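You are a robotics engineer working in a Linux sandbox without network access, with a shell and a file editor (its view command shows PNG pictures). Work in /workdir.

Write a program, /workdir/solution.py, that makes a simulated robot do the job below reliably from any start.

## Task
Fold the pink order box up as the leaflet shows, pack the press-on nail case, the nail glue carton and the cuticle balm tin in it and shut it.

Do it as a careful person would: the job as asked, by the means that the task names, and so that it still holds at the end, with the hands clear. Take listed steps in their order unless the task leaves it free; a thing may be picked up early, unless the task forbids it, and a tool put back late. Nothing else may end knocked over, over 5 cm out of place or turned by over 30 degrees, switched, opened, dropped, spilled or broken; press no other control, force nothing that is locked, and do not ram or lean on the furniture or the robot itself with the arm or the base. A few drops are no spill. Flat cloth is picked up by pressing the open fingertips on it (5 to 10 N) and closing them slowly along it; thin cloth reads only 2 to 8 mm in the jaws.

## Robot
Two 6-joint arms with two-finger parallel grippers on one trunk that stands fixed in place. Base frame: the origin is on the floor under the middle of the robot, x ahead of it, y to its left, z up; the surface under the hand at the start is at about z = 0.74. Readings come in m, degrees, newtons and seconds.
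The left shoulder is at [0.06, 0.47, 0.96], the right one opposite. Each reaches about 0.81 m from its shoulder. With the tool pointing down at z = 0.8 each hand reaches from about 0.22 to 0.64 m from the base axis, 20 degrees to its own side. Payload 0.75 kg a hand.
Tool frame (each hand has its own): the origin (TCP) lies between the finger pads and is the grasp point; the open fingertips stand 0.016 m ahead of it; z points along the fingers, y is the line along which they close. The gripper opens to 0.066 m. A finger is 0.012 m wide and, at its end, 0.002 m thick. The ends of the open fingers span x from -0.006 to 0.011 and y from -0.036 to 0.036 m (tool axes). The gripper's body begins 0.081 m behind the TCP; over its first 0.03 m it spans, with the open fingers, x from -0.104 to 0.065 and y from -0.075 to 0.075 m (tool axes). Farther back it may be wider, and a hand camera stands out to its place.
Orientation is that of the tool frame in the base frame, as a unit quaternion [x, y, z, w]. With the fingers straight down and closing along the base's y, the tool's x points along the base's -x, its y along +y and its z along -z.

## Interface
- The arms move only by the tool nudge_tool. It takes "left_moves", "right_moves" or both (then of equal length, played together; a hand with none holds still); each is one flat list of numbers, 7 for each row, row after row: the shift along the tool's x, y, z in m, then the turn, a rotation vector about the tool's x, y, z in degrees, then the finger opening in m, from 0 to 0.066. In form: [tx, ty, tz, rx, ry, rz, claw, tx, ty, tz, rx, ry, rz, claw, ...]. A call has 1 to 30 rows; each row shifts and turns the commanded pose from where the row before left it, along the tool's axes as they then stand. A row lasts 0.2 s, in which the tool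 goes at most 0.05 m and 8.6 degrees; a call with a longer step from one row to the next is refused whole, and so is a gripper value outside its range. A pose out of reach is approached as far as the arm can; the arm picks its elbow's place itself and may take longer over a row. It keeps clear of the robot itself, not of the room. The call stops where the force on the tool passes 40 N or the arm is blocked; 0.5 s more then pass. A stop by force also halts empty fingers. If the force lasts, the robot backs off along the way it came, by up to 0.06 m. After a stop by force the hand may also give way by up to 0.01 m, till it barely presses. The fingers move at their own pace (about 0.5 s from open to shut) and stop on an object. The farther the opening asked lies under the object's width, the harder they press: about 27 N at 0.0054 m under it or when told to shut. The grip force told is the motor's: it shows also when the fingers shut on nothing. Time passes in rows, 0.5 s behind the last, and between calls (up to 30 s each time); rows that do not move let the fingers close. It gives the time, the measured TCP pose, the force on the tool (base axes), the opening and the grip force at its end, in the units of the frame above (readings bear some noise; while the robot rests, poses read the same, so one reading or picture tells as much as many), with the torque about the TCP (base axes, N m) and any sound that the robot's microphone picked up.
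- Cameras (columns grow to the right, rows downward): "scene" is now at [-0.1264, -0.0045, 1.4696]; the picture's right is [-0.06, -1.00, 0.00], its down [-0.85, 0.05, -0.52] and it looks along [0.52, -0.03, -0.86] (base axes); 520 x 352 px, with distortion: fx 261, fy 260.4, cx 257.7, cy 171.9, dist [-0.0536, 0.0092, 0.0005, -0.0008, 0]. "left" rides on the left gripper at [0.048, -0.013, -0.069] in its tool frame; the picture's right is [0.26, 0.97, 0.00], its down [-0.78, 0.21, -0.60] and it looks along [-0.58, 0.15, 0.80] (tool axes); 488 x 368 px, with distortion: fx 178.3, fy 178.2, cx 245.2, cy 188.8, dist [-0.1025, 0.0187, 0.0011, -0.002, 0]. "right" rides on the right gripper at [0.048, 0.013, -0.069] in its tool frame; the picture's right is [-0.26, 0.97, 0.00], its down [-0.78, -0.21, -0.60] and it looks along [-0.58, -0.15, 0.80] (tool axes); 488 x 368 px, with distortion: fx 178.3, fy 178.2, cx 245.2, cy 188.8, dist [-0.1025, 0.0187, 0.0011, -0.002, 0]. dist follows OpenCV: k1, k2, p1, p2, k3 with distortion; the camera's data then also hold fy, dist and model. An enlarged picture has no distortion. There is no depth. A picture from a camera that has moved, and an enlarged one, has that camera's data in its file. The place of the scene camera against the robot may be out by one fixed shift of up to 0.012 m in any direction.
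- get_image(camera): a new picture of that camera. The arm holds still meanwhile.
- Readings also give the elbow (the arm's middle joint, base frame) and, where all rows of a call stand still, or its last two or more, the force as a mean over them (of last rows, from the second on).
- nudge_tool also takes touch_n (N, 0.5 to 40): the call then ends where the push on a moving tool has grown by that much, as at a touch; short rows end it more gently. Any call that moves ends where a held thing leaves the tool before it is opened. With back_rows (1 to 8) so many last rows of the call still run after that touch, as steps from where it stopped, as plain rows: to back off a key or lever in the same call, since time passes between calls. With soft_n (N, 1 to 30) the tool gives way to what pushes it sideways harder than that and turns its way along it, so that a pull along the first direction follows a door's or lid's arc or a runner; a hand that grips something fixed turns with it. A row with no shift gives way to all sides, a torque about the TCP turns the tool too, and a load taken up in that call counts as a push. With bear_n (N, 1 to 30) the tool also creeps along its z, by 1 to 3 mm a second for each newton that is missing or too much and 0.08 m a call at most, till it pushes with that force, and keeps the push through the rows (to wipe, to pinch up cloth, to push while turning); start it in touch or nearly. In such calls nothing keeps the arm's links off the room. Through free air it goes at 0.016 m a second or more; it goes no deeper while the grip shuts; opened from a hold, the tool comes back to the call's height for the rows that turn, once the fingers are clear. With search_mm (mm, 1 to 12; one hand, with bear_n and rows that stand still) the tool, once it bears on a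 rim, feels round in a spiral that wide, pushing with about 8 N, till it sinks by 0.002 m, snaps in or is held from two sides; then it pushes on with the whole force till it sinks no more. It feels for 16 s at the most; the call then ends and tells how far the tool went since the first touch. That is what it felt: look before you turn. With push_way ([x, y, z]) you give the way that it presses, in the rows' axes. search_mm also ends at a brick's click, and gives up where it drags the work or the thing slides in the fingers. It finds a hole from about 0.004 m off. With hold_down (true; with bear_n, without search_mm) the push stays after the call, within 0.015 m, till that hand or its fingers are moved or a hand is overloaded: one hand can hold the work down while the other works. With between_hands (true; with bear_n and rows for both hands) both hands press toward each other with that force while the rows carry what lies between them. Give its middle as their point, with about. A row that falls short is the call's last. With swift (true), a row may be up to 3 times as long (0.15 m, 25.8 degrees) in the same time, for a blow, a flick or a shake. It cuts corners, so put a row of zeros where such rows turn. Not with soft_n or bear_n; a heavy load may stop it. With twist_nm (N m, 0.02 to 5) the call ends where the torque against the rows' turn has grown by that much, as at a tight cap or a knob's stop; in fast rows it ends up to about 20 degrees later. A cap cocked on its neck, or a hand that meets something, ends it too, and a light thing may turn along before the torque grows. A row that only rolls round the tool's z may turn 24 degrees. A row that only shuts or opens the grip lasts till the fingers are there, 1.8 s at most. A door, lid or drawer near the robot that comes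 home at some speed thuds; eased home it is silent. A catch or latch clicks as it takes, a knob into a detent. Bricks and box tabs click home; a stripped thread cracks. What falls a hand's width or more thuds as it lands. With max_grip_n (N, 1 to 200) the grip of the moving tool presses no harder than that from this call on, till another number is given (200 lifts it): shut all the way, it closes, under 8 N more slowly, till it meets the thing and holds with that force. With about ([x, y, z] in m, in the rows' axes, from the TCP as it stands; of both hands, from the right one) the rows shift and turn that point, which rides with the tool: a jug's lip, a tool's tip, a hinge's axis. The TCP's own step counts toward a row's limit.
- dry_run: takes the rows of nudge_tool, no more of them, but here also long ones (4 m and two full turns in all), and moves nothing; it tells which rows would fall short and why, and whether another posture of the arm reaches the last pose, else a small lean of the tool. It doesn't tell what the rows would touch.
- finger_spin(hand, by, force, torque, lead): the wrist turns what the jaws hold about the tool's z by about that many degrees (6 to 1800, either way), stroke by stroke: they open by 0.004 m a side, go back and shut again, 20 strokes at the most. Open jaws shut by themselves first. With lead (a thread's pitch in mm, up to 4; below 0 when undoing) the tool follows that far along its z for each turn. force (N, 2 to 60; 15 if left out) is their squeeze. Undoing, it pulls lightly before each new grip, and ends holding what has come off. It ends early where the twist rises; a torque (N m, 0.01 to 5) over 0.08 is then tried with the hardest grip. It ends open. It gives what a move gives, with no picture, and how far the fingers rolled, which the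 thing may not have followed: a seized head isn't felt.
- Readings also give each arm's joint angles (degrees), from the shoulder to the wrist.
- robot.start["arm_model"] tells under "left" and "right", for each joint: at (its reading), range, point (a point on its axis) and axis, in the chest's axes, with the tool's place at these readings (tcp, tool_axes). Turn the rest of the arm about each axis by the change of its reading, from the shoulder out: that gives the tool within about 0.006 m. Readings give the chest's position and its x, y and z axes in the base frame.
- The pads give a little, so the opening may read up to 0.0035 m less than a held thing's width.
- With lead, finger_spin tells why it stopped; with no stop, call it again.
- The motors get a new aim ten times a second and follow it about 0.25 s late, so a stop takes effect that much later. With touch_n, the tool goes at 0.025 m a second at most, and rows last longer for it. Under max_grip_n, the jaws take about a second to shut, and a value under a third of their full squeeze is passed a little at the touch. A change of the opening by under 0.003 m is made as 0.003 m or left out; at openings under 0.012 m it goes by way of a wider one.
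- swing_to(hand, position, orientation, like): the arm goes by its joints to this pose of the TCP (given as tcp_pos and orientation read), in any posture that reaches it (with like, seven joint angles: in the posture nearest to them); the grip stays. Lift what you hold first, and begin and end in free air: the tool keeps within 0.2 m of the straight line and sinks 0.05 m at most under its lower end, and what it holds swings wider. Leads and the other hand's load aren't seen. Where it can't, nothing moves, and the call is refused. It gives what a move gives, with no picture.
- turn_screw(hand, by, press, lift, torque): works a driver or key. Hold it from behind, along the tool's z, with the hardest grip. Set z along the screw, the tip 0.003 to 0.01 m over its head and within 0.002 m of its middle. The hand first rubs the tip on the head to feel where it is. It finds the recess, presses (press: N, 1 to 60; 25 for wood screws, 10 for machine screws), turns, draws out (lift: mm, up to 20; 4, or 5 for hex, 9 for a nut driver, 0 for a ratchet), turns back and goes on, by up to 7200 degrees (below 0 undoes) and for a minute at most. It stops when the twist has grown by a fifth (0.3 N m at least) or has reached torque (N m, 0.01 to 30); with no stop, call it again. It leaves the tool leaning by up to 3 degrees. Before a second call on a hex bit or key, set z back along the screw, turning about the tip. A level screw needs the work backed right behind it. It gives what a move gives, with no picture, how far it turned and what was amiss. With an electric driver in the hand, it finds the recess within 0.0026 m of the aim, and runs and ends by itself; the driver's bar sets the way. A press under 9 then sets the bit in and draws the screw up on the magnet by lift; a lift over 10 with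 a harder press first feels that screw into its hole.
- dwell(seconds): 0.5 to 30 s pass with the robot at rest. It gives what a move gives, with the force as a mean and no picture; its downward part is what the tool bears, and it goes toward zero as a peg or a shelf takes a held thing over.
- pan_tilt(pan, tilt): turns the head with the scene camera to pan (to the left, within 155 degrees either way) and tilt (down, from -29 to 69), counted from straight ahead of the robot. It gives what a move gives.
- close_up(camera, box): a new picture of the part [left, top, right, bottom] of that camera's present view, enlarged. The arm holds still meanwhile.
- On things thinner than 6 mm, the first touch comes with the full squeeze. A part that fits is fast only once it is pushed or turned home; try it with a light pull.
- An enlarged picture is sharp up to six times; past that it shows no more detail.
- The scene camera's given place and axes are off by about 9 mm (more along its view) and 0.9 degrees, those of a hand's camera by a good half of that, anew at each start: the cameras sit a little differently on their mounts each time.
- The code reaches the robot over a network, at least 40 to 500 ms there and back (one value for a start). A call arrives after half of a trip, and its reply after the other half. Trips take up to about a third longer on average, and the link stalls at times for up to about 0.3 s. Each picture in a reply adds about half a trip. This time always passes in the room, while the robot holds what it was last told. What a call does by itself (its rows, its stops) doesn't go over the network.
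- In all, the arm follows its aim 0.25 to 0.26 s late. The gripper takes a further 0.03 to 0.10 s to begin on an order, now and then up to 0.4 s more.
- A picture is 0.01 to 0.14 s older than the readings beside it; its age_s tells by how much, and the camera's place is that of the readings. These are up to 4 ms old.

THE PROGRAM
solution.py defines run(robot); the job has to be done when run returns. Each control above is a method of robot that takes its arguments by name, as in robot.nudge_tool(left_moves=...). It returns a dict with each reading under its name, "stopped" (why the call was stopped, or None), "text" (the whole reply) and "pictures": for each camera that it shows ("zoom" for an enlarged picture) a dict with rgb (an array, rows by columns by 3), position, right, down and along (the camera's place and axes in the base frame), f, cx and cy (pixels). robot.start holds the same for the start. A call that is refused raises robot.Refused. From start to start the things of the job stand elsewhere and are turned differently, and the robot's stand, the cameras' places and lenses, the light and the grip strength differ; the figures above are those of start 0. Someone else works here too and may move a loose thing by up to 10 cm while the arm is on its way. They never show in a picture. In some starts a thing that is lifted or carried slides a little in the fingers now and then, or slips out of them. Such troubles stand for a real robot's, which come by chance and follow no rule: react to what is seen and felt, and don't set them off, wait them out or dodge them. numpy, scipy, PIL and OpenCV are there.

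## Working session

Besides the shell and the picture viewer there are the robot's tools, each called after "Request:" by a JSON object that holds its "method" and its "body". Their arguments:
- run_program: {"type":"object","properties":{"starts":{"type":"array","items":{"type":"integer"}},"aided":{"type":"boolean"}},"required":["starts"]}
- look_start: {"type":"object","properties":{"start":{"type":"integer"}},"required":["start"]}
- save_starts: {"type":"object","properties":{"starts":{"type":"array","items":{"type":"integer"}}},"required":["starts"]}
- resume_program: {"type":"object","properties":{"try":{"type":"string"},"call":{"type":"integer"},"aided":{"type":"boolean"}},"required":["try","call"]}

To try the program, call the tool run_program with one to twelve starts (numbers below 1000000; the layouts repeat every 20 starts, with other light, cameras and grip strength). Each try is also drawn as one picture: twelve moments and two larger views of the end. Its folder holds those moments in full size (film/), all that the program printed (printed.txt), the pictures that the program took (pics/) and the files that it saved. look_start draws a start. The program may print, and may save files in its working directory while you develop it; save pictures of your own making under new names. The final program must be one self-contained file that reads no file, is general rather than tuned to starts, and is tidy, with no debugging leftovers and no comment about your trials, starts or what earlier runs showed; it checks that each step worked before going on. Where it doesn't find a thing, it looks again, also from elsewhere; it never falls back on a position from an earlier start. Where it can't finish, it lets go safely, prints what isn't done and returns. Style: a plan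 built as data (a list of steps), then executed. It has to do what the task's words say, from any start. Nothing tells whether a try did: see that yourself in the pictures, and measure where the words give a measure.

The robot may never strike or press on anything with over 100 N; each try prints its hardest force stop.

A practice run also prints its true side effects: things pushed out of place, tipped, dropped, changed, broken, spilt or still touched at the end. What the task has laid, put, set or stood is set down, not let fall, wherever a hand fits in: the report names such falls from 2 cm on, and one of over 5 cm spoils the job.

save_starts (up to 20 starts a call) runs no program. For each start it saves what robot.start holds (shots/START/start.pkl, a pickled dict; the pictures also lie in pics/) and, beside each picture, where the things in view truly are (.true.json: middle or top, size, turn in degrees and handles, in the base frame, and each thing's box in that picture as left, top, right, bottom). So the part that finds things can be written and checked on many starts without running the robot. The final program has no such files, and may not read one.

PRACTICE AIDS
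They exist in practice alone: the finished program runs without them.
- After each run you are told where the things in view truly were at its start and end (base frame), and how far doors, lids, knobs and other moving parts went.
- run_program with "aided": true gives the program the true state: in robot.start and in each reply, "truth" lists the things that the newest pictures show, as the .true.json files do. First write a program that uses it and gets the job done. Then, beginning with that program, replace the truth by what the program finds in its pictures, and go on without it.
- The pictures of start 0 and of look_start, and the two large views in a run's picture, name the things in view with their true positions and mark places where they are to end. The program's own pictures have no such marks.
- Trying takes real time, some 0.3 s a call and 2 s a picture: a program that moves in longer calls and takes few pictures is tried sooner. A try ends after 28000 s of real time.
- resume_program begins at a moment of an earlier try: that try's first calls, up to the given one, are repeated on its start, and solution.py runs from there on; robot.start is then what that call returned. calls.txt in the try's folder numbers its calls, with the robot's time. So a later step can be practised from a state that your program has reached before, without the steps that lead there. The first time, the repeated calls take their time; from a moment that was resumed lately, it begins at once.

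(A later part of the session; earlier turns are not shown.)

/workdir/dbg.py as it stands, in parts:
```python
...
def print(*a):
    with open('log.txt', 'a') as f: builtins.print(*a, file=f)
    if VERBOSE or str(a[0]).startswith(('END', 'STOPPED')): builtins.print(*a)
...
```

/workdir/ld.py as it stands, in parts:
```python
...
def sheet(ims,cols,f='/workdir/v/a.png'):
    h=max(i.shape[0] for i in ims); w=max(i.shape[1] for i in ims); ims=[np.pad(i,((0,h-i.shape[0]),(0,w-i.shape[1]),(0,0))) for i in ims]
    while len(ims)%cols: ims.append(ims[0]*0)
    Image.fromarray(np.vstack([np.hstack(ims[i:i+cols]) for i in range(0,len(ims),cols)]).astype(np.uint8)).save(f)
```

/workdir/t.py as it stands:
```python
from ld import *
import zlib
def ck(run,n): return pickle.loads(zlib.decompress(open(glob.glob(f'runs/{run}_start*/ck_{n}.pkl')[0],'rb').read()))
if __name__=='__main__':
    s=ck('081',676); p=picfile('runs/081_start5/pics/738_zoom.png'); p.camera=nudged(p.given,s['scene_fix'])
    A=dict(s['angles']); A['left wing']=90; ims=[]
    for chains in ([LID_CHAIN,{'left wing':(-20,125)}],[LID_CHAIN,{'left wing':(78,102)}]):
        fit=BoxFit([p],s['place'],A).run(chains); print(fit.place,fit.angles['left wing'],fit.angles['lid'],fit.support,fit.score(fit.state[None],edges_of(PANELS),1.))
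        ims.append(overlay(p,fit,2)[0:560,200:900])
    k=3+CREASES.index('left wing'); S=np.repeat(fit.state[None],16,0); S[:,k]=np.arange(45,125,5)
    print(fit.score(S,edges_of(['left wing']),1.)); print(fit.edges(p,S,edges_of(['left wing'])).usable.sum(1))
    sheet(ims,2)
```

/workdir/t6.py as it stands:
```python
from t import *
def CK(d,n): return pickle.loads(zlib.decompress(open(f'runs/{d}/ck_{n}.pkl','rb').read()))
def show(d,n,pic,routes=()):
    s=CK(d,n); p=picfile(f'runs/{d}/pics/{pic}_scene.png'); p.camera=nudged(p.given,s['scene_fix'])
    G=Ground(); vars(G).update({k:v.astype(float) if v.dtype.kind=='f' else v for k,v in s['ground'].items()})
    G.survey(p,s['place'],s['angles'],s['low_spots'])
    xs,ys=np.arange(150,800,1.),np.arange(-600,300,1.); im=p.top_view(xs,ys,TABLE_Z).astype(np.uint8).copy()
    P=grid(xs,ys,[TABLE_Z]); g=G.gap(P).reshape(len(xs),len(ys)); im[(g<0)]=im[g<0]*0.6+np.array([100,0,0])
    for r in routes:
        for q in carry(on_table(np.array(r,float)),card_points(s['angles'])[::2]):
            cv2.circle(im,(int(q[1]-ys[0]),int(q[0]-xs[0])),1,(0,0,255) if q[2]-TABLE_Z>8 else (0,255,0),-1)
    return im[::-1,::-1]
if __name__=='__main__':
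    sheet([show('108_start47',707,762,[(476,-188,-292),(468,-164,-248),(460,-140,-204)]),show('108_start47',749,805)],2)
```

```bash
cd /workdir && cat src/20_arms.py src/58_articles.py; cat dbg.py
```

```text
# ---------------------------------------------------------------- arms

UPPER_ARM, ELBOW_SET, FOREARM, WRIST_TO_TCP = np.hypot(60.0, 300.0), np.degrees(np.arctan2(60, 300)), 300.0, 199.7
TIP = np.array([4.0, 0.0, 15.5])
JOINT_LAG = np.array([0.12, 0.55, 0.42, 0.2, 0.17, 0.13])
JOINT_SAG = np.array([0.0, 0.9, 0.45, 0.0, 0.0, 0.0])
JOINT_SPRING = np.array([65.0, 265.0, 227.0, 60.0, 60.0, 30.0])  # N m a radian
CAMERA_MOUNT = {"left": pose([47.8, -12.7, -69.3], rot_vec([-31.16, -23.98, 72.44])),
                "right": pose([47.8, 12.7, -69.3], rot_vec([-25.67, -33.40, 100.81]))}


class Arm:
    """One arm: its kinematics, the errors of its joint readings and the pose it was last told."""

    def __init__(self, name):
        self.name = name
        self.shoulder = np.array([60.0, -470.0 * SIDES[name], 960.0])
        self.offset, self.mount = np.zeros(6), CAMERA_MOUNT[name]
        self.sag, self.lead, self.push = JOINT_SAG, np.zeros(6), NONE
        self.q = self.goal = self.told = None
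        self.opening, self.gap, self.squeeze, self.load = OPEN, OPEN, 0.0, 0.0

    def fk(self, q):
        upper = rot_z(q[0]) @ rot_y(q[1] + ELBOW_SET)
        fore = rot_z(q[0]) @ rot_y(q[1] + q[2])
        R = fore @ rot_z(q[3]) @ rot_y(q[4]) @ rot_z(q[5])
        return pose(self.shoulder + upper[:, 2] * UPPER_ARM + fore[:, 2] * FOREARM + R[:, 2] * WRIST_TO_TCP, R)

    def ik(self, T):
        """Joint angles for one pose or for an array of poses."""
        x, y, z = np.moveaxis(T[..., :3, 3] - T[..., :3, 2] * WRIST_TO_TCP - self.shoulder, -1, 0)
        bend = np.arccos(np.clip((x * x + y * y + z * z - UPPER_ARM ** 2 - FOREARM ** 2) / (2 * UPPER_ARM * FOREARM), -1, 1))
        up = np.arctan2(np.hypot(x, y), z) - np.arctan2(FOREARM * np.sin(bend), UPPER_ARM + FOREARM * np.cos(bend))
        turn, slope = np.arctan2(y, x)[..., None], (up + bend)[..., None]
        out = np.cos(turn) * T[..., 0, :3] + np.sin(turn) * T[..., 1, :3]
        v = np.cos(turn) * T[..., 1, :3] - np.sin(turn) * T[..., 0, :3]
        u, w = np.cos(slope) * out - np.sin(slope) * T[..., 2, :3], np.sin(slope) * out + np.cos(slope) * T[..., 2, :3]
        wrist = [np.arctan2(v[..., 2], u[..., 2]), np.arccos(np.clip(w[..., 2], -1, 1)), np.arctan2(w[..., 1], -w[..., 0])]
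        return np.degrees(np.stack([turn[..., 0], up, bend, *wrist], -1)) + [0, -ELBOW_SET, ELBOW_SET, 0, 0, 0]

    def joints_for(self, T):
        """The readings at which the tool truly is at T."""
        return self.ik(T) - self.offset

    @staticmethod
    def slack(q, spin=True):
        """Degrees left to the nearest joint limit or awkward posture."""
        q = np.moveaxis(q, -1, 0)
        return np.min([68 - q[1], q[1] + 60, (q[2] - 24) / 2, 160 - q[2], 120 - abs(q[3]), q[4] - 12, 122 - q[4],
                       172 - spin * abs(q[5])], 0)

    def forearm(self, T):
        """Points along the forearm for each of an array of tool poses."""
        q, wrist = self.ik(T), T[..., :3, 3] - T[..., :3, 2] * WRIST_TO_TCP
        slope = q[..., 1] + q[..., 2]
        along = np.stack([cos(q[..., 0]) * sin(slope), sin(q[..., 0]) * sin(slope), cos(slope)], -1)
        return wrist[..., None, :] - np.linspace(0, FOREARM, 7)[:, None] * along[..., None, :]

    def levers(self, q):
        """Metres that the fingertips go for a radian of each joint."""
        tips = [carry(self.fk(q + e), TIP) for e in np.vstack([np.zeros(6), 0.01 * np.eye(6)])]
        return (np.array(tips[1:]) - tips[0]) / 1000 / np.radians(0.01)

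    def give(self, way):
        """Millimetres that the fingertips yield that way for each newton."""
        return 1000 * np.sum((self.levers(self.goal) @ way) ** 2 / JOINT_SPRING)

    def command(self, q, opening, push):
        """The pose to tell the arm next, so that it comes to q and presses with that force."""
        wind_up = np.degrees(self.levers(q) @ push / JOINT_SPRING) if np.any(push) else 0
        self.lead = np.clip(self.lead + 8 * (q - self.goal), -JOINT_LAG, JOINT_LAG)
        self.goal, self.opening, self.push = q, opening, push
        self.told = self.fk(q - self.sag + self.lead + wind_up)
        return self.told

    def forget_command(self):
        """Take the measured pose as the commanded one, as the robot does at the start and after a stop."""
        self.told, self.goal, self.lead, self.sag, self.push = self.fk(self.q), self.q, np.zeros(6), JOINT_SAG, NONE

    @property
    def tool(self):
        """Where the tool truly is."""
        return self.fk(self.q + self.offset)

    @property
    def target(self):
        """Where the tool was last meant to be."""
        return self.fk(self.goal + self.offset)


class Rig:
    """Both arms, moved in joint space with their friction and sag made up for."""

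    def __init__(self, robot):
        self.robot, self.clicks = robot, 0
        self.arms = {name: Arm(name) for name in SIDES}
        self.read(robot.start)
        for arm in self.arms.values():
            arm.forget_command()

    def read(self, reply):
        self.clicks += " ".join(re.findall(r"heard:.*", reply["text"])).count("click")
        for name, arm in self.arms.items():
            R = Rotation.from_quat(reply[name + "_orientation"]).as_matrix()
            arm.q = arm.ik(pose(np.array(reply[name + "_tcp_pos"]) * 1000, R))
            arm.gap, arm.squeeze = reply[name + "_opening"] * 1000, reply[name + "_grasp_force"]
            arm.load = np.linalg.norm(reply[name + "_force"])
        return reply

    def anchor(self, arm, T=None):
        """Tell the arm as an absolute pose what it was last told, or else T."""
        if T is not None:
            arm.told, arm.goal, arm.lead, arm.sag, arm.push = T, arm.ik(T), np.zeros(6), JOINT_SAG, NONE
        try:
            self.read(self.robot.swing_to(hand=arm.name, position=list(arm.told[:3, 3] / 1000),
                                          orientation=list(Rotation.from_matrix(arm.told[:3, :3]).as_quat())))
        except self.robot.Refused:
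            arm.forget_command()

    def send(self, tracks, **options):
        """One call with a row for each (joints, opening, push); tells how many rows were run.

        Card that leaves the fingers stops the robot, but is no reason to give up."""
        states, moves = {arm: [dict(vars(arm))] for arm in tracks}, {arm.name + "_moves": [] for arm in tracks}
        for arm, track in tracks.items():
            for row in track:
                shift = inverse(arm.told) @ arm.command(*row)
                moves[arm.name + "_moves"] += [float(value) for value in (*shift[:3, 3] / 1000, *turn_of(shift[:3, :3]), row[1] / 1000)]
                states[arm].append(dict(vars(arm)))
        try:
            reply = self.robot.nudge_tool(**moves, **options)
        except self.robot.Refused as refusal:
            reply = {"stopped": f"refused: {refusal}"}
        why = reply["stopped"] or ("out of reach" if "short" in reply["text"] else "")
        count = int(re.search(r"row (\d+)", why).group(1)) if "left the tool" in why else len(track) * (not why)
        for arm in tracks:
            vars(arm).update(states[arm][count])
        if "text" in reply:
            self.read(reply)
        for arm in self.arms.values() if why else ():
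            self.anchor(arm) if count else arm.forget_command()
        if not count:
            raise Trouble(f"a move was stopped: {why}")
        return count

    def play(self, tracks, rest=0, **options):
        """Run {arm: [(joints, opening, push), ...]}, and then so many rows at rest."""
        first, count = 0, max(len(track) for track in tracks.values()) + rest
        tracks = {arm: list(track) + [track[-1]] * (count - len(track)) for arm, track in tracks.items()}
        while first < count:
            first += self.send({arm: track[first:first + 30] for arm, track in tracks.items()}, **options)

    @staticmethod
    def track(arm, waypoints, speed, by_joints=False):
        """Rows that lead through the waypoints (true pose, opening, push) at about that speed (mm a second)."""
        track, A, qa, opening, push = [], arm.target, arm.goal, arm.opening, arm.push
        for B, new_opening, new_push in waypoints:
            qb = arm.joints_for(B)
            if arm.slack(qb) < min(-3, arm.slack(qa)):
                raise Trouble(f"the {arm.name} hand cannot reach {B[:3, 3].round()}")
            needs = [np.linalg.norm(B[:3, 3] - A[:3, 3]) / (0.2 * speed), np.linalg.norm(turn_of(A[:3, :3].T @ B[:3, :3])) / 6,
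                     np.linalg.norm(new_push - push) / 3, by_joints * np.linalg.norm((qb - qa) / [3.5, 3.5, 4, 5, 5, 6])]
            for t in steps(0, max(needs) + 1e-6, 1)[1:] / (max(needs) + 1e-6):
                q = qa + (qb - qa) * t if by_joints else arm.joints_for(blend(A, B, t))
                track.append((q, opening + (new_opening - opening) * t, push + (new_push - push) * t))
            A, qa, opening, push = B, qb, new_opening, new_push
        return track

    def grip(self, arm, opening, **options):
        self.play({arm: [(arm.goal, opening, arm.push)]}, rest=4, **options)
        return arm.gap

    def dwell(self, seconds):
        self.read(self.robot.dwell(seconds=seconds))

    def settle(self, arm, tolerance=1.0):
        """In free air: trim the command until the tool is where it was meant to be."""
        for _ in range(4):
            if np.linalg.norm(arm.tool[:3, 3] - arm.target[:3, 3]) < tolerance:
                break
            miss = np.clip(arm.goal - arm.q, -2, 2)
            lead = np.clip(arm.lead + 12 * miss, -JOINT_LAG, JOINT_LAG)
            arm.sag = np.clip(arm.sag - 0.8 * miss * (lead * arm.lead > 0), JOINT_SAG - 1.2, JOINT_SAG + 1.2)
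            arm.lead = lead
            self.play({arm: [(arm.goal, arm.opening, arm.push)]}, rest=1)
# ---------------------------------------------------------------- the articles

ARTICLE_HEIGHT, BOARD_HEIGHT = 17.0, 8.0
Article = namedtuple("Article", "name length width hue least mark depth slot entry")
Found = namedtuple("Found", "place floor score")

# hue weighs red, green and blue; mark is the outline of what has that hue, depth how far down that reaches.
# An article is lowered at its entry, where it has most room, and then moved to its slot, clear of wings and flap.
ARTICLES = [
    Article("press-on nail case", 80, 45, (1, -1, 0), 0.27, grid([-32, 32], [-10, 10]), 0.0, (-31, 2, 90), (-31, 2, 90)),
    Article("nail glue carton", 70, 26, (-1, 0.5, 0.5), 0.5, grid([-35, 35], [-13, 13]), ARTICLE_HEIGHT, (30, 21, 0), (36, 21, 0)),
    Article("cuticle balm tin", 42, 42, (0.3, 0.7, -1), 0.62, [21 * rot_z(a)[:2, 0] for a in range(0, 360, 20)], ARTICLE_HEIGHT,
            (30, -19, 90), (30, -25, 90))]


def match_article(picture, article, middle, reach, floor, step, walls=()):
    """The best place for the article within reach of the middle, if it stood that far above the table.

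    The walls may hide a part of it."""
    top, half = TABLE_Z + floor + ARTICLE_HEIGHT, int(68 / step)
    around = np.arange(-half - int(reach / step), half + int(reach / step) + 1) * step
    view, hidden = (picture.top_view(middle[0] + around, middle[1] + around, top, layer) for layer in (None, picture.cover(walls)))
    blurred = cv2.GaussianBlur(view, (0, 0), (1.0 if article.depth else 2.5) / step)
    hue = blurred @ np.array(article.hue, np.float32) / np.maximum(blurred.mean(2), 35)
    votes, eye = np.clip((hue - article.least) / 0.15, -1, 1), picture.camera[:3, 3]
    foot = (eye[:2] - middle[:2]) * article.depth / (eye[2] - top)
    best = Found(None, floor, 0.0)
    for yaw in np.arange(0, 180, 2 * step) if article.length > article.width else [0]:
        corners = np.array(article.mark) @ rot_z(yaw)[:2, :2].T
        outline = np.round((np.vstack([corners, corners + foot])[:, ::-1] / step + half) * 16).astype(np.int32)
        shape = cv2.fillConvexPoly(np.zeros((2 * half + 1,) * 2, np.float32), cv2.convexHull(outline), 1.0, shift=4)
        rim = cv2.dilate(shape, cv2.getStructuringElement(cv2.MORPH_ELLIPSE, (2 * int(7 / step) + 1,) * 2)) - shape
        inside, outside = (cv2.matchTemplate(layer, part / part.sum(), cv2.TM_CCORR)
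                           for layer, part in ((np.maximum(votes, hidden - 1), shape), (votes, rim)))
        score = (inside - outside) / 2
        i, j = np.unravel_index(score.argmax(), score.shape)
        if score[i, j] > best.score:
            best = Found(np.array([middle[0] + around[i + half], middle[1] + around[j + half], yaw]), floor, float(score[i, j]))
    return best


def face_article(picture, article, found):
    """The place of an article whose print was found, from the edges of its top."""
    half = np.array([article.length, article.width, 0]) / 2
    out = np.repeat([X, -X, Y, -Y], 9, 0)
    points = out * half + np.cross(UP, out) * half * np.tile(np.linspace(-0.8, 0.8, 9), 4)[:, None]
    points[:, 2] = found.floor + ARTICLE_HEIGHT
    nearby = on_table(found.place) @ on_table(grid(steps(-5, 5, 1), steps(-12, 12, 1), steps(-4, 4, 1)))
    nearby[:, 2, 3] = TABLE_Z
    green = picture.rgb[..., 1].astype(np.float32)
    contrast = picture.at_points(green, carry(nearby, points - 1.5 * out)) - picture.at_points(green, carry(nearby, points + 1.5 * out))
    best = nearby[np.clip(contrast, -30, 60).sum(1).argmax()]
    return found._replace(place=np.r_[best[:2, 3], heading_of(best[:, 0])])


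def stands_on_board(picture, place, table_tint):
    """The board is bluer than the table."""
    ring = carry(on_table(place), [52 * rot_z(a)[:, 0] for a in range(0, 360, 10)])
    red, _, blue = picture.at_points(picture.rgb.astype(np.float32), ring[None])[0].T + 1
    return np.mean(np.log(blue / red) > table_tint[1] - table_tint[0] + 0.2) > 0.4


# ---- development aids (never part of the final program)
import pickle, base64, zlib, time
np.set_printoptions(precision=1, suppress=True, linewidth=170)
import builtins
def print(*a):
    with open('log.txt', 'a') as f: builtins.print(*a, file=f)
    if VERBOSE or str(a[0]).startswith(('END', 'STOPPED')): builtins.print(*a)
TRUE_PTS = {'front': ('front wall', (0, -66.6), (0, -90.1)), 'top': ('wall top', (0, -113.6), (0, -117.1)), 'inner': ('inner wall', (0, -120.4), (0, -143.6)),
            'back': ('back wall', (0, 66.6), (0, 90.2)), 'lid': ('lid', (0, 113.7), (0, 175.2)), 'flap': ('lid flap', (0, 236.5), (0, 255.7))}
for _h, _s in (('left', -1), ('right', 1)):
    TRUE_PTS.update({_h + ' side': (_h + ' side', (_s * 81.5, 0), (_s * 105.1, 0)), _h + ' front ear': (_h + ' front ear', (_s * 105.8, -63.2), (_s * 105, -92.5)),
                     _h + ' back ear': (_h + ' back ear', (_s * 105.8, 63.2), (_s * 105, 89.8)), _h + ' wing': (_h + ' lid wing', (_s * 77, 175.3), None)})
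KNOWN = []
def short(name): return ''.join(w[0] for w in name.split()) if ' ' in name else name
def true_state(truth, angles):
    angles = dict(angles); P, W = [], []; KNOWN[:] = [k for k, v in TRUE_PTS.items() if 'pink order box ' + v[0] in truth]
    for k, (nm, piv, cen) in TRUE_PTS.items():
        t = truth.get('pink order box ' + nm)
        if t: angles[k] = t['now']
    poses = panel_poses(angles)
    for k, (nm, piv, cen) in TRUE_PTS.items():
        t = truth.get('pink order box ' + nm)
        if t:
            P.append(carry(poses[k], [*piv, 1.5])); W.append(t['pivot'])
            if cen: P.append(carry(poses[k], [*cen, 1.5])); W.append(t['centre'])
    if len(P) < 4: return None, angles
    P, W = np.array(P)[:, :2], np.array(W)[:, :2] * 1000
    p, w = P - P.mean(0), W - W.mean(0)
    yaw = np.degrees(np.arctan2(np.sum(p[:, 0] * w[:, 1] - p[:, 1] * w[:, 0]), np.sum(p * w)))
    return np.r_[W.mean(0) - rot_z(yaw)[:2, :2] @ P.mean(0), yaw], angles
class Spy:
    def __init__(self, robot, n=0):
        self._r, self.n, self.start, self.Refused, self.truth, self.t, self.pics = robot, n, robot.start, robot.Refused, {}, 0, 0
    def __getattr__(self, name):
        f = getattr(self._r, name)
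        def call(**kw):
            r = f(**kw); self.n += 1; self.t = r.get('time_s', self.t)
            if 'time_s' in r: self.reply = r
            if r.get('pictures'):
                self.pics += 1
                if 'scene' in kw.get('camera', ''): self.truth = {}
                self.truth.update({t['name']: t for t in r.get('truth', [])})
            extra = [l for l in r['text'].split('\n') if not l.startswith(('left_', 'right_', 'chest', 'head', 'time_s', 'taken', 'stops so far', 'hardest press')) and 'joints allow' not in l]
            if extra and name not in ('close_up', 'get_image'): print('   #', self.n, extra)
            return r
        return call
def patch(cls, name):
    def deco(new):
        old = getattr(cls, name)
        setattr(cls, name, lambda self, *a, **k: new(old, self, *a, **k))
    return deco
def checkpoint(job):
    s = {k: v for k, v in vars(job).items() if k not in ('robot', 'rig', 'ground', 'overview', 'found', 'busy', 'said', 'D')}
    s['arms'] = {n: vars(a) for n, a in job.rig.arms.items()}; s['clicks'] = job.rig.clicks; s['step'] = STEP[0]
    s['ground'] = {k: v.astype(np.float16) if v.dtype.kind == 'f' else v for k, v in vars(job.ground).items()}
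    s['overview'] = {k: v for k, v in vars(job.overview).items() if k not in ('rgb', 'free')}
    s['found'] = {k: tuple(v) for k, v in job.found.items()}; s['D'] = getattr(job, 'D', None)
    open(f'ck_{job.robot.n}.pkl', 'wb').write(zlib.compress(pickle.dumps(s)))
def restore(robot):
    s = pickle.loads(zlib.decompress(base64.b64decode(SAVED))); job = Job(Spy(robot, SAVED_CALL))
    for n, v in s.pop('arms').items(): vars(job.rig.arms[n]).update(v)
    job.rig.clicks = s.pop('clicks'); STEP[0] = s.pop('step')
    vars(job.ground).update({k: v.astype(float) if v.dtype.kind == 'f' else v for k, v in s.pop('ground').items()})
    job.overview = object.__new__(Picture); vars(job.overview).update(s.pop('overview'))
    if 'failures' in s: s['attempts'] = s.pop('failures')
    job.found = {k: Found(*v) for k, v in s.pop('found').items()}; vars(job).update(s)
    return job
STEP, FITS, OBS = [0], [], []
@patch(BoxFit, 'run')
def _(old, self, *a, **k):
    FITS.append(self); return old(self, *a, **k)
@patch(Job, 'observe')
def _(old, job, chains=(), *a, **k):
    del FITS[:]; before = (job.place.copy(), dict(job.angles))
    try: moved = old(job, chains, *a, **k)
    except Trouble: print('  SEE failed', job.robot.n, [round(f.support, 2) for f in FITS]); raise
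    place, true = true_state(job.robot.truth, job.angles); names = [n for c in chains for n in c]; line = ''
    if place is not None:
        if getattr(job, 'D', None) is None: job.D = job.box @ inverse(on_table(place)); print('  D', job.place - place)
        E = inverse(job.D @ on_table(place)) @ job.box; e = np.r_[E[:2, 3], heading_of(E[:, 0])]
        W = job.D @ on_table(place)
        OBS.append(dict(n=job.robot.n, before=before, chains=chains, keys=[int(p.rgb.sum()) for p in FITS[0].pictures], cams=[p.camera for p in FITS[0].pictures], place=np.r_[W[:2, 3], heading_of(W[:, 0])], true={k: true[k] for k in KNOWN}))
        pickle.dump(OBS, open('obs.pkl', 'wb'))
        if np.abs(e).max() > 2.5 or VERBOSE: line = f' err {e}'
        names += [n for n in CREASES if n not in names and abs(true[n] - job.angles[n]) > (5 if n != 'top' else 12)]
    sup = [round(float(f.support), 2) for f in FITS]
    if chains or len(names) > 1 or moved > 6 or min(sup) < 0.65 or VERBOSE:
        print(f'  see {job.robot.n} {sup} mv {moved:.0f}{line}', ' '.join(f'{short(n)} {job.angles[n]:.0f}' + (f'/{true[n]:.0f}' if n in KNOWN else '') for n in names))
    return moved
@patch(Job, 'advance')
def _(old, job, tasks, *a):
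    checkpoint(job)
    if job.robot.n > STOP_CALL or sum(v for k, v in job.attempts.items() if k == tasks[0].name) >= STOP_TRIES: raise Trouble('debug stop')
    job.t0 = time.process_time(); job.ck = job.robot.n
    return old(job, tasks, *a)
@patch(Job, 'perform')
def _(old, job, task, c):
    hold = '' if c.hold is None else f' hold {c.hold.frame[:3, 3].round()} lean {np.degrees(np.arccos(-c.hold.frame[2, 2])):.0f}'
    print(f'@{job.ck} t{job.robot.t:.0f} {task.name}: {c.worker.name[0].upper()}{c.style}{c.flip} m{c.margin:.0f}{hold} cpu {time.process_time() - job.t0:.0f}')
    return old(job, task, c)
@patch(Job, 'transfer')
def _(old, job, t):
    print(f'@{job.ck} t{job.robot.t:.0f} move {t.arm.name[0].upper()} {job.place.round()} > {t.route[5].round()} > {t.route[-1].round()} cpu {time.process_time() - job.t0:.0f}')
    return old(job, t)
@patch(Job, 'locate')
def _(old, job, article, *a, **k):
    f = old(job, article, *a, **k)
    if f.place is None: print('  not found', article.name); return f
    t = next((v for k, v in job.robot.truth.items() if article.name in k), None); line = ''
    if t and getattr(job, 'D', None) is not None:
        p = carry(job.D, np.array(t['centre']) * 1000); line = f' err {f.place[:2] - p[:2]} yaw {wrap(2 * (f.place[2] - t["yaw"])) / 2:.0f} z {p[2] - TABLE_Z:.0f}'
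    if VERBOSE or f.score < 0.5 or (line and np.abs(f.place[:2] - p[:2]).max() > 3): print(f'  {short(article.name)} {f.place.round()} in box {carry(inverse(job.box), np.r_[f.place[:2], 0])[:2]} fl {f.floor} sc {f.score:.2f}{line}')
    return f
@patch(Hand, 'take')
def _(old, hand, *a):
    old(hand, *a)
    if VERBOSE: print('   take', round(hand.arm.gap, 1))
@patch(Hand, 'go')
def _(old, hand, *w, **k):
    old(hand, *w, **k)
    if VERBOSE > 1: print('   go', hand.rig.robot.n, hand.arm.name[0], 'z %.0f' % w[-1].frame[2, 3], 'miss', hand.miss(w[-1]), 'push', w[-1].push, 'gap %.1f' % hand.arm.gap, 'G', hand.rig.robot.reply[hand.arm.name + '_grasp_force'])
    if VERBOSE > 2: peek(hand.job, hand.arm)
SAID = {}
def peek(job, arm):
    job.robot.close_up(camera='scene', box=PEEK(job)); job.robot.get_image(camera=arm.name); job.robot.n
    place, true = true_state(job.robot.truth, job.angles); new = {k: true[k] for k in KNOWN if abs(true[k] - SAID.get(k, job.angles[k])) > 1.5}; SAID.update(new)
    E = inverse(job.box) @ job.D @ on_table(place) if place is not None else np.eye(4)
    print('      ', job.robot.n, 'box', np.r_[E[:2, 3], heading_of(E[:, 0])], ' '.join(f'{short(k)} {v:.0f}' for k, v in new.items()))
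def PEEK(job):
    uv = job.overview.project(carry(job.box, [0, 20, 30]))[0]; uv = np.clip(uv, [75, 51], job.overview.size - [76, 52])
    return [int(v) for v in (*uv - [74, 50], *uv + [74, 50])]
@patch(Rig, 'grip')
def _(old, rig, arm, *a, **k):
    g = old(rig, arm, *a, **k)
    if VERBOSE > 1: print('   grip', rig.robot.n, round(g, 1))
    if VERBOSE > 2: peek(JOB[0], arm)
    return g
JOB = []
_calibrate = calibrate
def calibrate(arms, place, scene, rim, views):
    r = _calibrate(arms, place, scene, rim, views)
    print('  cal', r[0], 'worst %.2f' % r[2], len(rim.points), [len(v.rim.points) for v in views])
    return r
def run(robot):
    job = restore(robot) if SAVED else Job(Spy(robot))
    JOB.append(job)
    if SAVED and not job.ground.tint.any(): job.survey()
    try:
        if not SAVED and not any(job.calibrate() for _ in range(3)): raise Trouble('calibration')
        if FIRST_STEP is not None: STEP[0] = FIRST_STEP
        EXTRA(job)
        while STEP[0] < STOP_STEP:
            job.complete(PLAN[STEP[0]]); STEP[0] += 1
        checkpoint(job); print('END', job.robot.n, 'pics', job.robot.pics, 't', job.robot.t)
    except Trouble as trouble:
        print('STOPPED', trouble, 'step', STEP[0], 'call', job.robot.n)
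def EXTRA(job): pass
```

```bash
cd /workdir && ls runs/112_start71/pics | tail -64 | grep png | tr '\n' ' '; cat mont.py; cat t8.py; cat src/40_pictures.py | sed -n 1,75p
```

```text
813_zoom.png 831_zoom.png 832_scene.png 834_zoom.png 844_zoom.png 847_zoom.png 854_zoom.png 871_zoom.png 874_zoom.png 882_zoom.png 902_zoom.png 903_zoom.png 905_scene.png 908_zoom.png 909_zoom.png 940_zoom.png 941_zoom.png 942_scene.png 943_zoom.png 944_zoom.png 945_scene.png 948_zoom.png 949_zoom.png 975_zoom.png 976_zoom.png 977_zoom.png 978_scene.png 979_zoom.png 980_zoom.png 981_scene.png 983_zoom.png 999_zoom.png import sys
from PIL import Image, ImageDraw
out=sys.argv[1]; cols=int(sys.argv[2]); fs=sys.argv[3:]
ims=[Image.open(f).convert('RGB') for f in fs]
w=max(i.size[0] for i in ims); h=max(i.size[1] for i in ims)
rows=(len(ims)+cols-1)//cols
im=Image.new('RGB',(cols*w,rows*h))
for k,(i,f) in enumerate(zip(ims,fs)):
    im.paste(i,((k%cols)*w,(k//cols)*h)); ImageDraw.Draw(im).text(((k%cols)*w+3,(k//cols)*h+3),f.split('/')[-1][:-4],fill=(255,255,0))
im.save(out)
from t6 import *
class R: Refused=KeyError
def job_of(d,n):
    s=CK(d,n); r=R(); r.start=pickle.load(open('shots/0/start.pkl','rb')); job=Job(r)
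    for k,v in s.pop('arms').items(): vars(job.rig.arms[k]).update(v)
    vars(job.ground).update({k: v.astype(float) if v.dtype.kind=='f' else v for k,v in s.pop('ground').items()})
    s.pop('overview'); job.found={k:Found(*v) for k,v in s.pop('found').items()}; job.rig.clicks=s.pop('clicks'); vars(job).update(s); return job
if __name__=='__main__':
  for d,n in (('108_start46',414),('108_start48',398)):
    job=job_of(d,n); c=Options(TurnEar(job,'left','front')).choose(job.place); T=job.box@c.hold.frame@FLIPS[0]
    print(c.margin,c.hold.frame[:3,3],T[:3,3],T[:3,2]*10,T[:3,0]*10,plate_gap(carry(T,BODY_CORNERS)),plate_gap(carry(T,BODY_POINTS)).min(),plate_gap(c.holder.forearm(T)),c.holder.joints_for(T))
    T2=c.holder.fk(c.holder.joints_for(T)); print(plate_gap(carry(T2,BODY_CORNERS)))
# ---------------------------------------------------------------- pictures

class Picture:
    """One picture with its lens. Camera poses have x to the right, y down and z along the view.

    free marks the pixels that are well away from anything as dark as the robot."""

    def __init__(self, data):
        self.rgb = np.asarray(data["rgb"])
        self.size = np.array(self.rgb.shape[1::-1])
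        self.focal = np.array([data["f"], data.get("fy", data["f"])], float)
        self.centre = np.array([data["cx"], data["cy"]], float)
        self.dist = np.array(data.get("dist", np.zeros(5)), float)
        axes = np.stack([data["right"], data["down"], data["along"]], 1)
        self.given = pose(np.array(data["position"]) * 1000, Rotation.from_matrix(axes).as_matrix())
        self.camera = self.given
        dark = ((self.grey < 75) & (self.magenta < 20)).astype(np.uint8)
        dark = cv2.morphologyEx(dark, cv2.MORPH_OPEN, np.ones((5, 5), np.uint8))
        self.free = 1 - cv2.dilate(dark, np.ones((9, 9), np.uint8)).astype(np.float32)

    @property
    def grey(self):
        return self.rgb.astype(np.float32).mean(2)

    @property
    def magenta(self):
        return self.rgb.astype(np.float32) @ np.array([1, -2, 1], np.float32)

    def project(self, points, camera=None):
        """Pixels of the points, and which of them lie in the picture."""
        d = carry(inverse(self.camera if camera is None else camera), points)
        x, y = np.moveaxis(d[..., :2] / np.maximum(d[..., 2:], 0.1), -1, 0)
        k1, k2, p1, p2, _ = self.dist
        r2 = x * x + y * y
        gain = 1 + k1 * np.minimum(r2, 4) + k2 * np.minimum(r2, 4) ** 2
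        uv = np.stack([x * gain + 2 * p1 * x * y + p2 * (r2 + 2 * x * x), y * gain + p1 * (r2 + 2 * y * y) + 2 * p2 * x * y], -1)
        uv = np.clip(uv * self.focal + self.centre, -3000, 3000)
        return uv, (d[..., 2] > 10) & (r2 < 4) & np.all((uv > 3) & (uv < self.size - 4), -1)

    def pixels_per_mm(self, point):
        return self.focal[0] / np.linalg.norm(point - self.camera[:3, 3])

    @staticmethod
    def at_pixels(layer, uv, border=cv2.BORDER_CONSTANT):
        rows = uv.astype(np.float32).reshape(-1, *uv.shape[-2:])
        return cv2.remap(layer, rows, None, cv2.INTER_LINEAR, borderMode=border).reshape(uv.shape[:-1] + layer.shape[2:])

    def at_points(self, layer, points):
        """A layer's values where the points are seen; zero outside the picture."""
        uv, seen = self.project(points)
        return self.at_pixels(layer, np.where(seen[..., None], uv, -9))

    def shows(self, points):
        """Which of the points are in the picture and hidden neither by an arm nor by the robot's plate."""
        eye = self.camera[:3, 3]
        at_plate = points[..., 0] + (eye[0] - points[..., 0]) * np.clip((PLATE_TOP - points[..., 2]) / (eye[2] - points[..., 2]), 0, 1)
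        return (self.at_points(self.free, points) > 0.9) & (at_plate > PLATE_X)

    def top_view(self, xs, ys, z, layer=None):
        """The level plane at height z, as an array [x, y]."""
        layer = self.rgb.astype(np.float32) if layer is None else layer
        return self.at_points(layer, grid(xs, ys, [z]).reshape(len(xs), len(ys), 3))

    def cover(self, outlines):
        """The pixels that lie within any of the outlines."""
        mask = np.zeros(self.rgb.shape[:2], np.float32)
        for corners in outlines:
            cv2.fillPoly(mask, [np.round(16 * self.project(corners)[0]).astype(np.int32)], 1.0, shift=4)
        return mask

    def profiles(self, camera, layers, points, along, outward, reach):
        """Cuts through the layers across the picture of each edge point, at half-pixel steps."""
        uv, seen = self.project(points, camera)
        t = unit(self.project(points + 0.5 * along, camera)[0] - uv)
        n = np.stack([t[:, 1], -t[:, 0]], 1)
```

```bash
cd /workdir && P=runs/112_start71/pics; ls $P | grep png | grep -E '^(9[7-9]|10[0-9][0-9])' | tr '\n' ' '; python3 mont.py v/m.png 3 $P/976_zoom.png $P/977_zoom.png $P/979_zoom.png $P/980_zoom.png $P/999_zoom.png $(ls $P/10[0-2][0-9]_zoom.png | head -7); sed -n 1,12p t6.py
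```

```text
1001_zoom.png 1002_zoom.png 1029_zoom.png 1030_zoom.png 1031_scene.png 1032_zoom.png 1033_scene.png 1035_zoom.png 1054_zoom.png 1056_zoom.png 1057_zoom.png 1058_scene.png 1059_zoom.png 1064_zoom.png 1065_zoom.png 1067_zoom.png 1068_zoom.png 1075_zoom.png 1076_zoom.png 1077_zoom.png 1078_scene.png 1079_zoom.png 1080_zoom.png 1081_scene.png 1082_zoom.png 1083_scene.png 1086_zoom.png 975_zoom.png 976_zoom.png 977_zoom.png 978_scene.png 979_zoom.png 980_zoom.png 981_scene.png 983_zoom.png 999_zoom.png from t import *
def CK(d,n): return pickle.loads(zlib.decompress(open(f'runs/{d}/ck_{n}.pkl','rb').read()))
def show(d,n,pic,routes=()):
    s=CK(d,n); p=picfile(f'runs/{d}/pics/{pic}_scene.png'); p.camera=nudged(p.given,s['scene_fix'])
    G=Ground(); vars(G).update({k:v.astype(float) if v.dtype.kind=='f' else v for k,v in s['ground'].items()})
    G.survey(p,s['place'],s['angles'],s['low_spots'])
    xs,ys=np.arange(150,800,1.),np.arange(-600,300,1.); im=p.top_view(xs,ys,TABLE_Z).astype(np.uint8).copy()
    P=grid(xs,ys,[TABLE_Z]); g=G.gap(P).reshape(len(xs),len(ys)); im[(g<0)]=im[g<0]*0.6+np.array([100,0,0])
    for r in routes:
        for q in carry(on_table(np.array(r,float)),card_points(s['angles'])[::2]):
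            cv2.circle(im,(int(q[1]-ys[0]),int(q[0]-xs[0])),1,(0,0,255) if q[2]-TABLE_Z>8 else (0,255,0),-1)
    return im[::-1,::-1]
```

View /workdir/v/m.png

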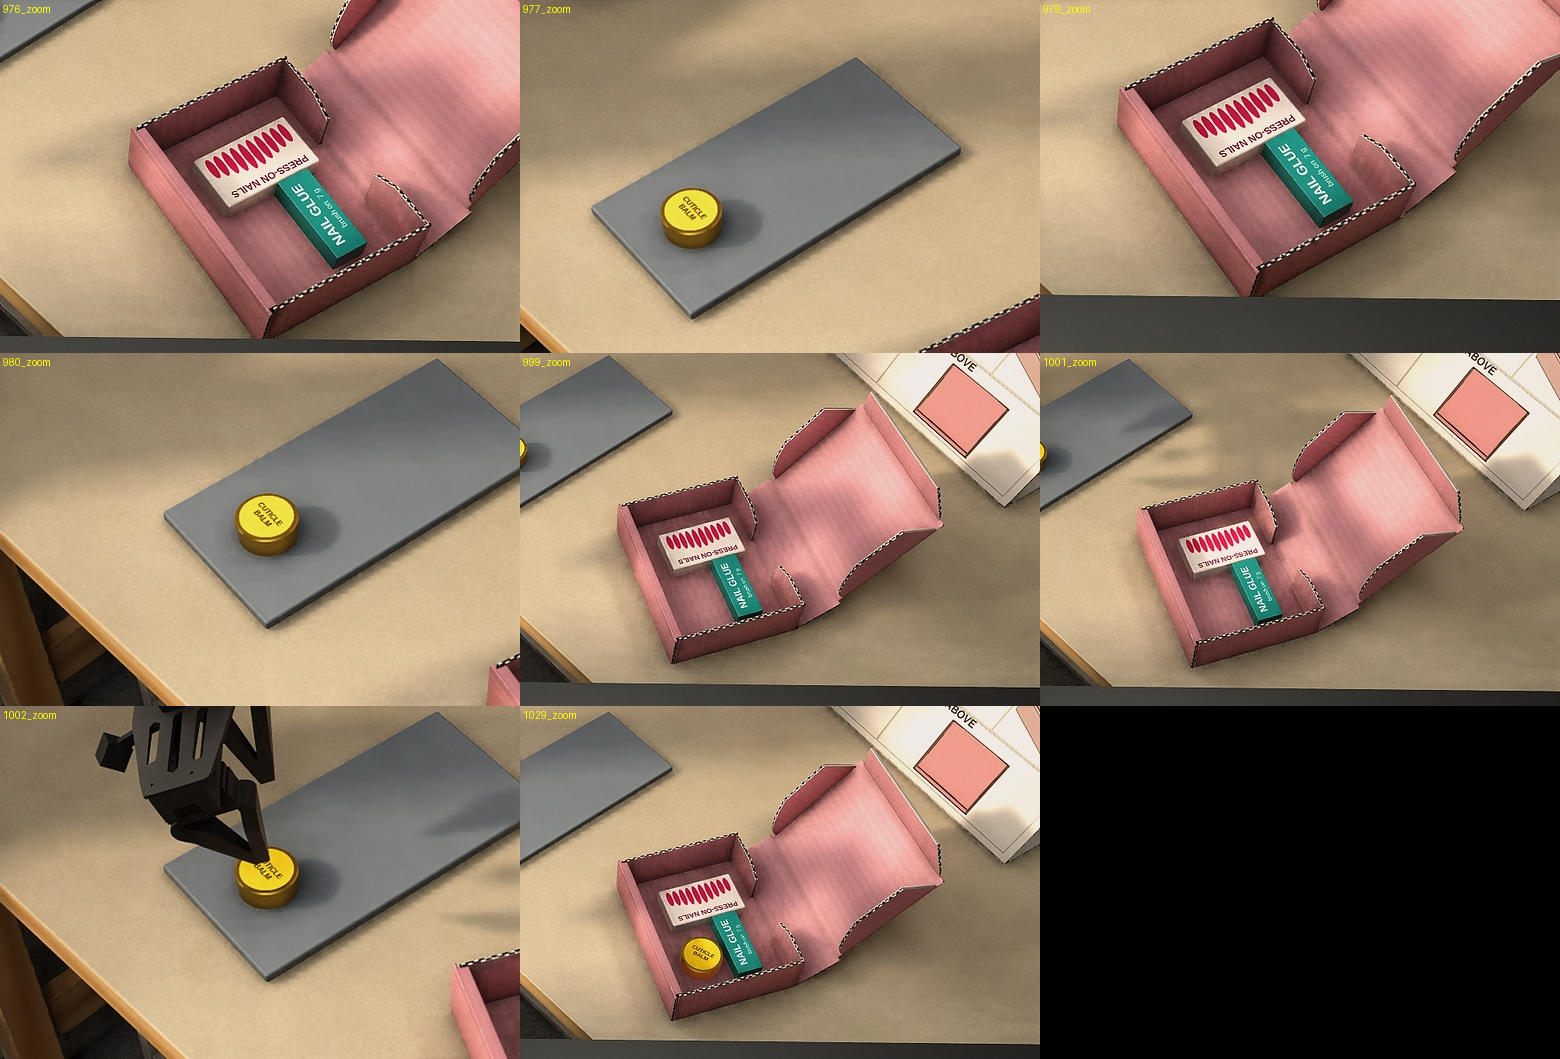

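```bash
cd /workdir && P=runs/112_start71/pics; python3 mont.py v/m.png 3 $P/1030_zoom.png $P/1031_scene.png $P/1032_zoom.png $P/1056_zoom.png $P/1057_zoom.png $P/1059_zoom.png $P/1065_zoom.png $P/1068_zoom.png $P/1075_zoom.png; cat t.py; cat runs/112_start71/pics/1030_zoom.json
```

```text
from ld import *
import zlib
def ck(run,n): return pickle.loads(zlib.decompress(open(glob.glob(f'runs/{run}_start*/ck_{n}.pkl')[0],'rb').read()))
if __name__=='__main__':
    s=ck('081',676); p=picfile('runs/081_start5/pics/738_zoom.png'); p.camera=nudged(p.given,s['scene_fix'])
    A=dict(s['angles']); A['left wing']=90; ims=[]
    for chains in ([LID_CHAIN,{'left wing':(-20,125)}],[LID_CHAIN,{'left wing':(78,102)}]):
        fit=BoxFit([p],s['place'],A).run(chains); print(fit.place,fit.angles['left wing'],fit.angles['lid'],fit.support,fit.score(fit.state[None],edges_of(PANELS),1.))
        ims.append(overlay(p,fit,2)[0:560,200:900])
    k=3+CREASES.index('left wing'); S=np.repeat(fit.state[None],16,0); S[:,k]=np.arange(45,125,5)
    print(fit.score(S,edges_of(['left wing']),1.)); print(fit.edges(p,S,edges_of(['left wing'])).usable.sum(1))
    sheet(ims,2)
{"position": [-0.122, 0.0, 1.4738], "right": [0.0003, -1.0, 0.0], "down": [-0.8288, -0.0002, -0.5595], "along": [0.5595, 0.0001, -0.8288], "f": 1192.8, "cx": 49.1, "cy": 150.8, "age_s": 0.088}
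```

View /workdir/v/m.png

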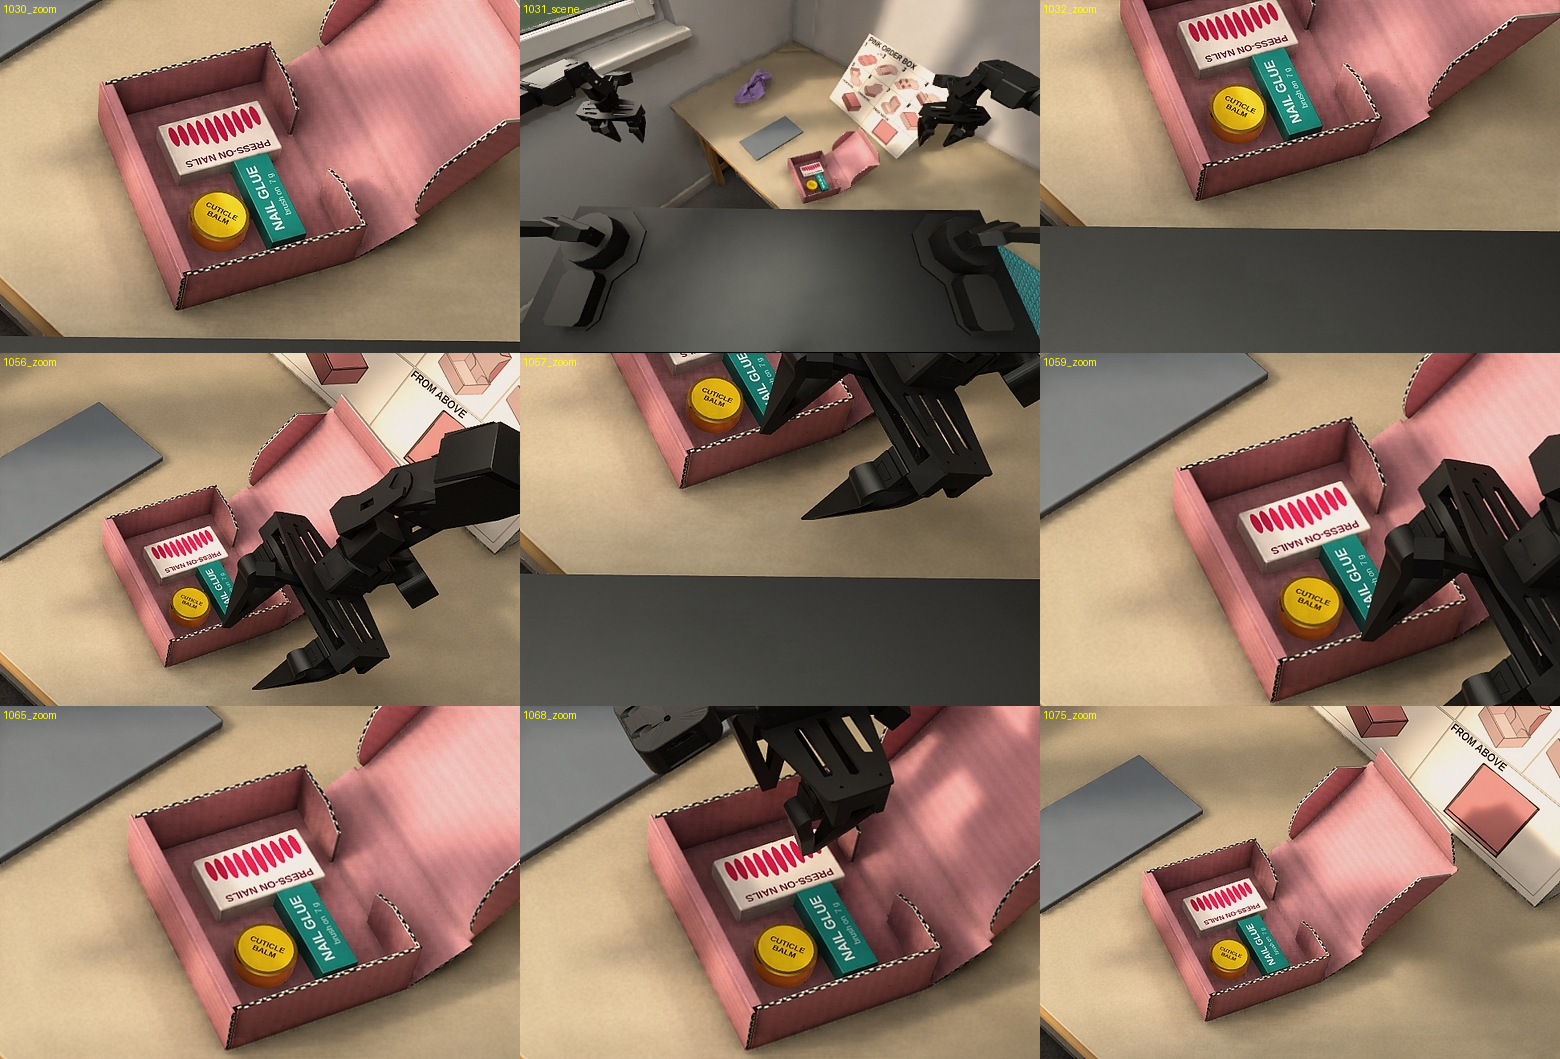

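```bash
cd /workdir && cat ld.py; cat > t13.py <<'E'
from t6 import *
import glob
ims=[]
for d in sorted(glob.glob('runs/11[0-2]_start*'))+sorted(glob.glob('runs/10[5-9]_start*')):
    cks=sorted(int(f.split('_')[-1][:-4]) for f in glob.glob(d+'/ck_*.pkl'))
    if not cks: continue
    s=CK(d[5:],cks[-1])
    if len(s['found'])<3 or 'cuticle balm tin' not in s['finished']: continue
    zs=sorted(glob.glob(d+'/pics/*_zoom.png'),key=lambda f:int(f.split('/')[-1].split('_')[0]))
    best=None
    for f in zs[-30:]:
        rgb=cv2.imread(f)[...,::-1].astype(np.float32); b=cv2.GaussianBlur(rgb,(0,0),1.0); h=(b[...,0]-b[...,1])/np.maximum(b.mean(2),35)
        n=(h>1.1).sum()
        if best is None or n>best[0]: best=(n,f,h,rgb)
    n,f,h,rgb=best; print(d,f.split('/')[-1],n,np.percentile(h,[50,90,97,98,99,99.5,99.9]).round(2).tolist())
    ims.append(np.hstack([rgb,np.dstack([np.clip(h*128,0,255),(h>0.8)*200,(h>1.1)*255])]).astype(np.uint8)[::2,::2])
sheet(ims[:12],3)
E
python3 t13.py
```

```text
import glob,json,pickle,sys,time
import numpy as np
from PIL import Image
def load(upto=99):
    g={'__name__':'sol'}
    for f in sorted(glob.glob('/workdir/src/*.py')):
        if int(f.split('/')[-1][:2])<=upto: exec(compile(open(f).read(),f,'exec'),g)
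    return g
globals().update({k:v for k,v in load().items() if not k.startswith('__')})
np.set_printoptions(precision=1,suppress=True,linewidth=170)
def picfile(f):
    d=json.load(open(f[:-4]+'.json')); d['rgb']=np.array(Image.open(f).convert('RGB')); return Picture(d)
def overlay(pic,fit,k=2):
    im=cv2.resize(pic.rgb,None,fx=k,fy=k,interpolation=cv2.INTER_CUBIC); E=fit.edges(pic,fit.state[None],np.arange(len(EDGE_POINT)))
    off=np.where(E.backed,0,np.where(E.band,-E.half,E.half)); uv=pic.project(E.point+off[...,None]*E.across)[0][0]
    for p,u,b in zip(uv,E.usable[0],E.backed[0]):
        if u: cv2.circle(im,tuple(int(round(c*8)) for c in (p+.5)*k-.5),12,(0,255,0) if not b else (0,80,255),-1,cv2.LINE_AA,3)
    return im
def sheet(ims,cols,f='/workdir/v/a.png'):
    h=max(i.shape[0] for i in ims); w=max(i.shape[1] for i in ims); ims=[np.pad(i,((0,h-i.shape[0]),(0,w-i.shape[1]),(0,0))) for i in ims]
    while len(ims)%cols: ims.append(ims[0]*0)
    Image.fromarray(np.vstack([np.hstack(ims[i:i+cols]) for i in range(0,len(ims),cols)]).astype(np.uint8)).save(f)
runs/111_start48 1085_zoom.png 1716 [0.19, 0.68, 0.84, 0.87, 1.06, 1.53, 1.74]
runs/112_start70 1017_zoom.png 1494 [0.14, 0.56, 0.67, 0.79, 1.03, 1.52, 1.63]
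runs/112_start71 1082_zoom.png 1485 [0.16, 0.61, 0.74, 0.79, 1.03, 1.48, 1.73]
runs/112_start72 1036_zoom.png 1037 [0.12, 0.53, 0.63, 0.66, 0.78, 1.22, 1.65]
runs/112_start73 892_zoom.png 1525 [0.35, 0.55, 0.63, 0.66, 0.84, 1.59, 1.69]
runs/105_start59 854_zoom.png 1526 [0.11, 0.56, 0.68, 0.71, 0.99, 1.56, 1.66]
runs/106_start59 857_zoom.png 1544 [0.12, 0.57, 0.68, 0.72, 1.01, 1.57, 1.66]
runs/107_start59 858_zoom.png 1555 [0.12, 0.57, 0.69, 0.72, 1.03, 1.57, 1.66]
runs/108_start47 1063_zoom.png 1516 [0.08, 0.53, 0.72, 0.78, 0.94, 1.53, 1.64]
runs/108_start48 1113_zoom.png 1482 [0.19, 0.67, 0.81, 0.85, 1.02, 1.55, 1.75]
```

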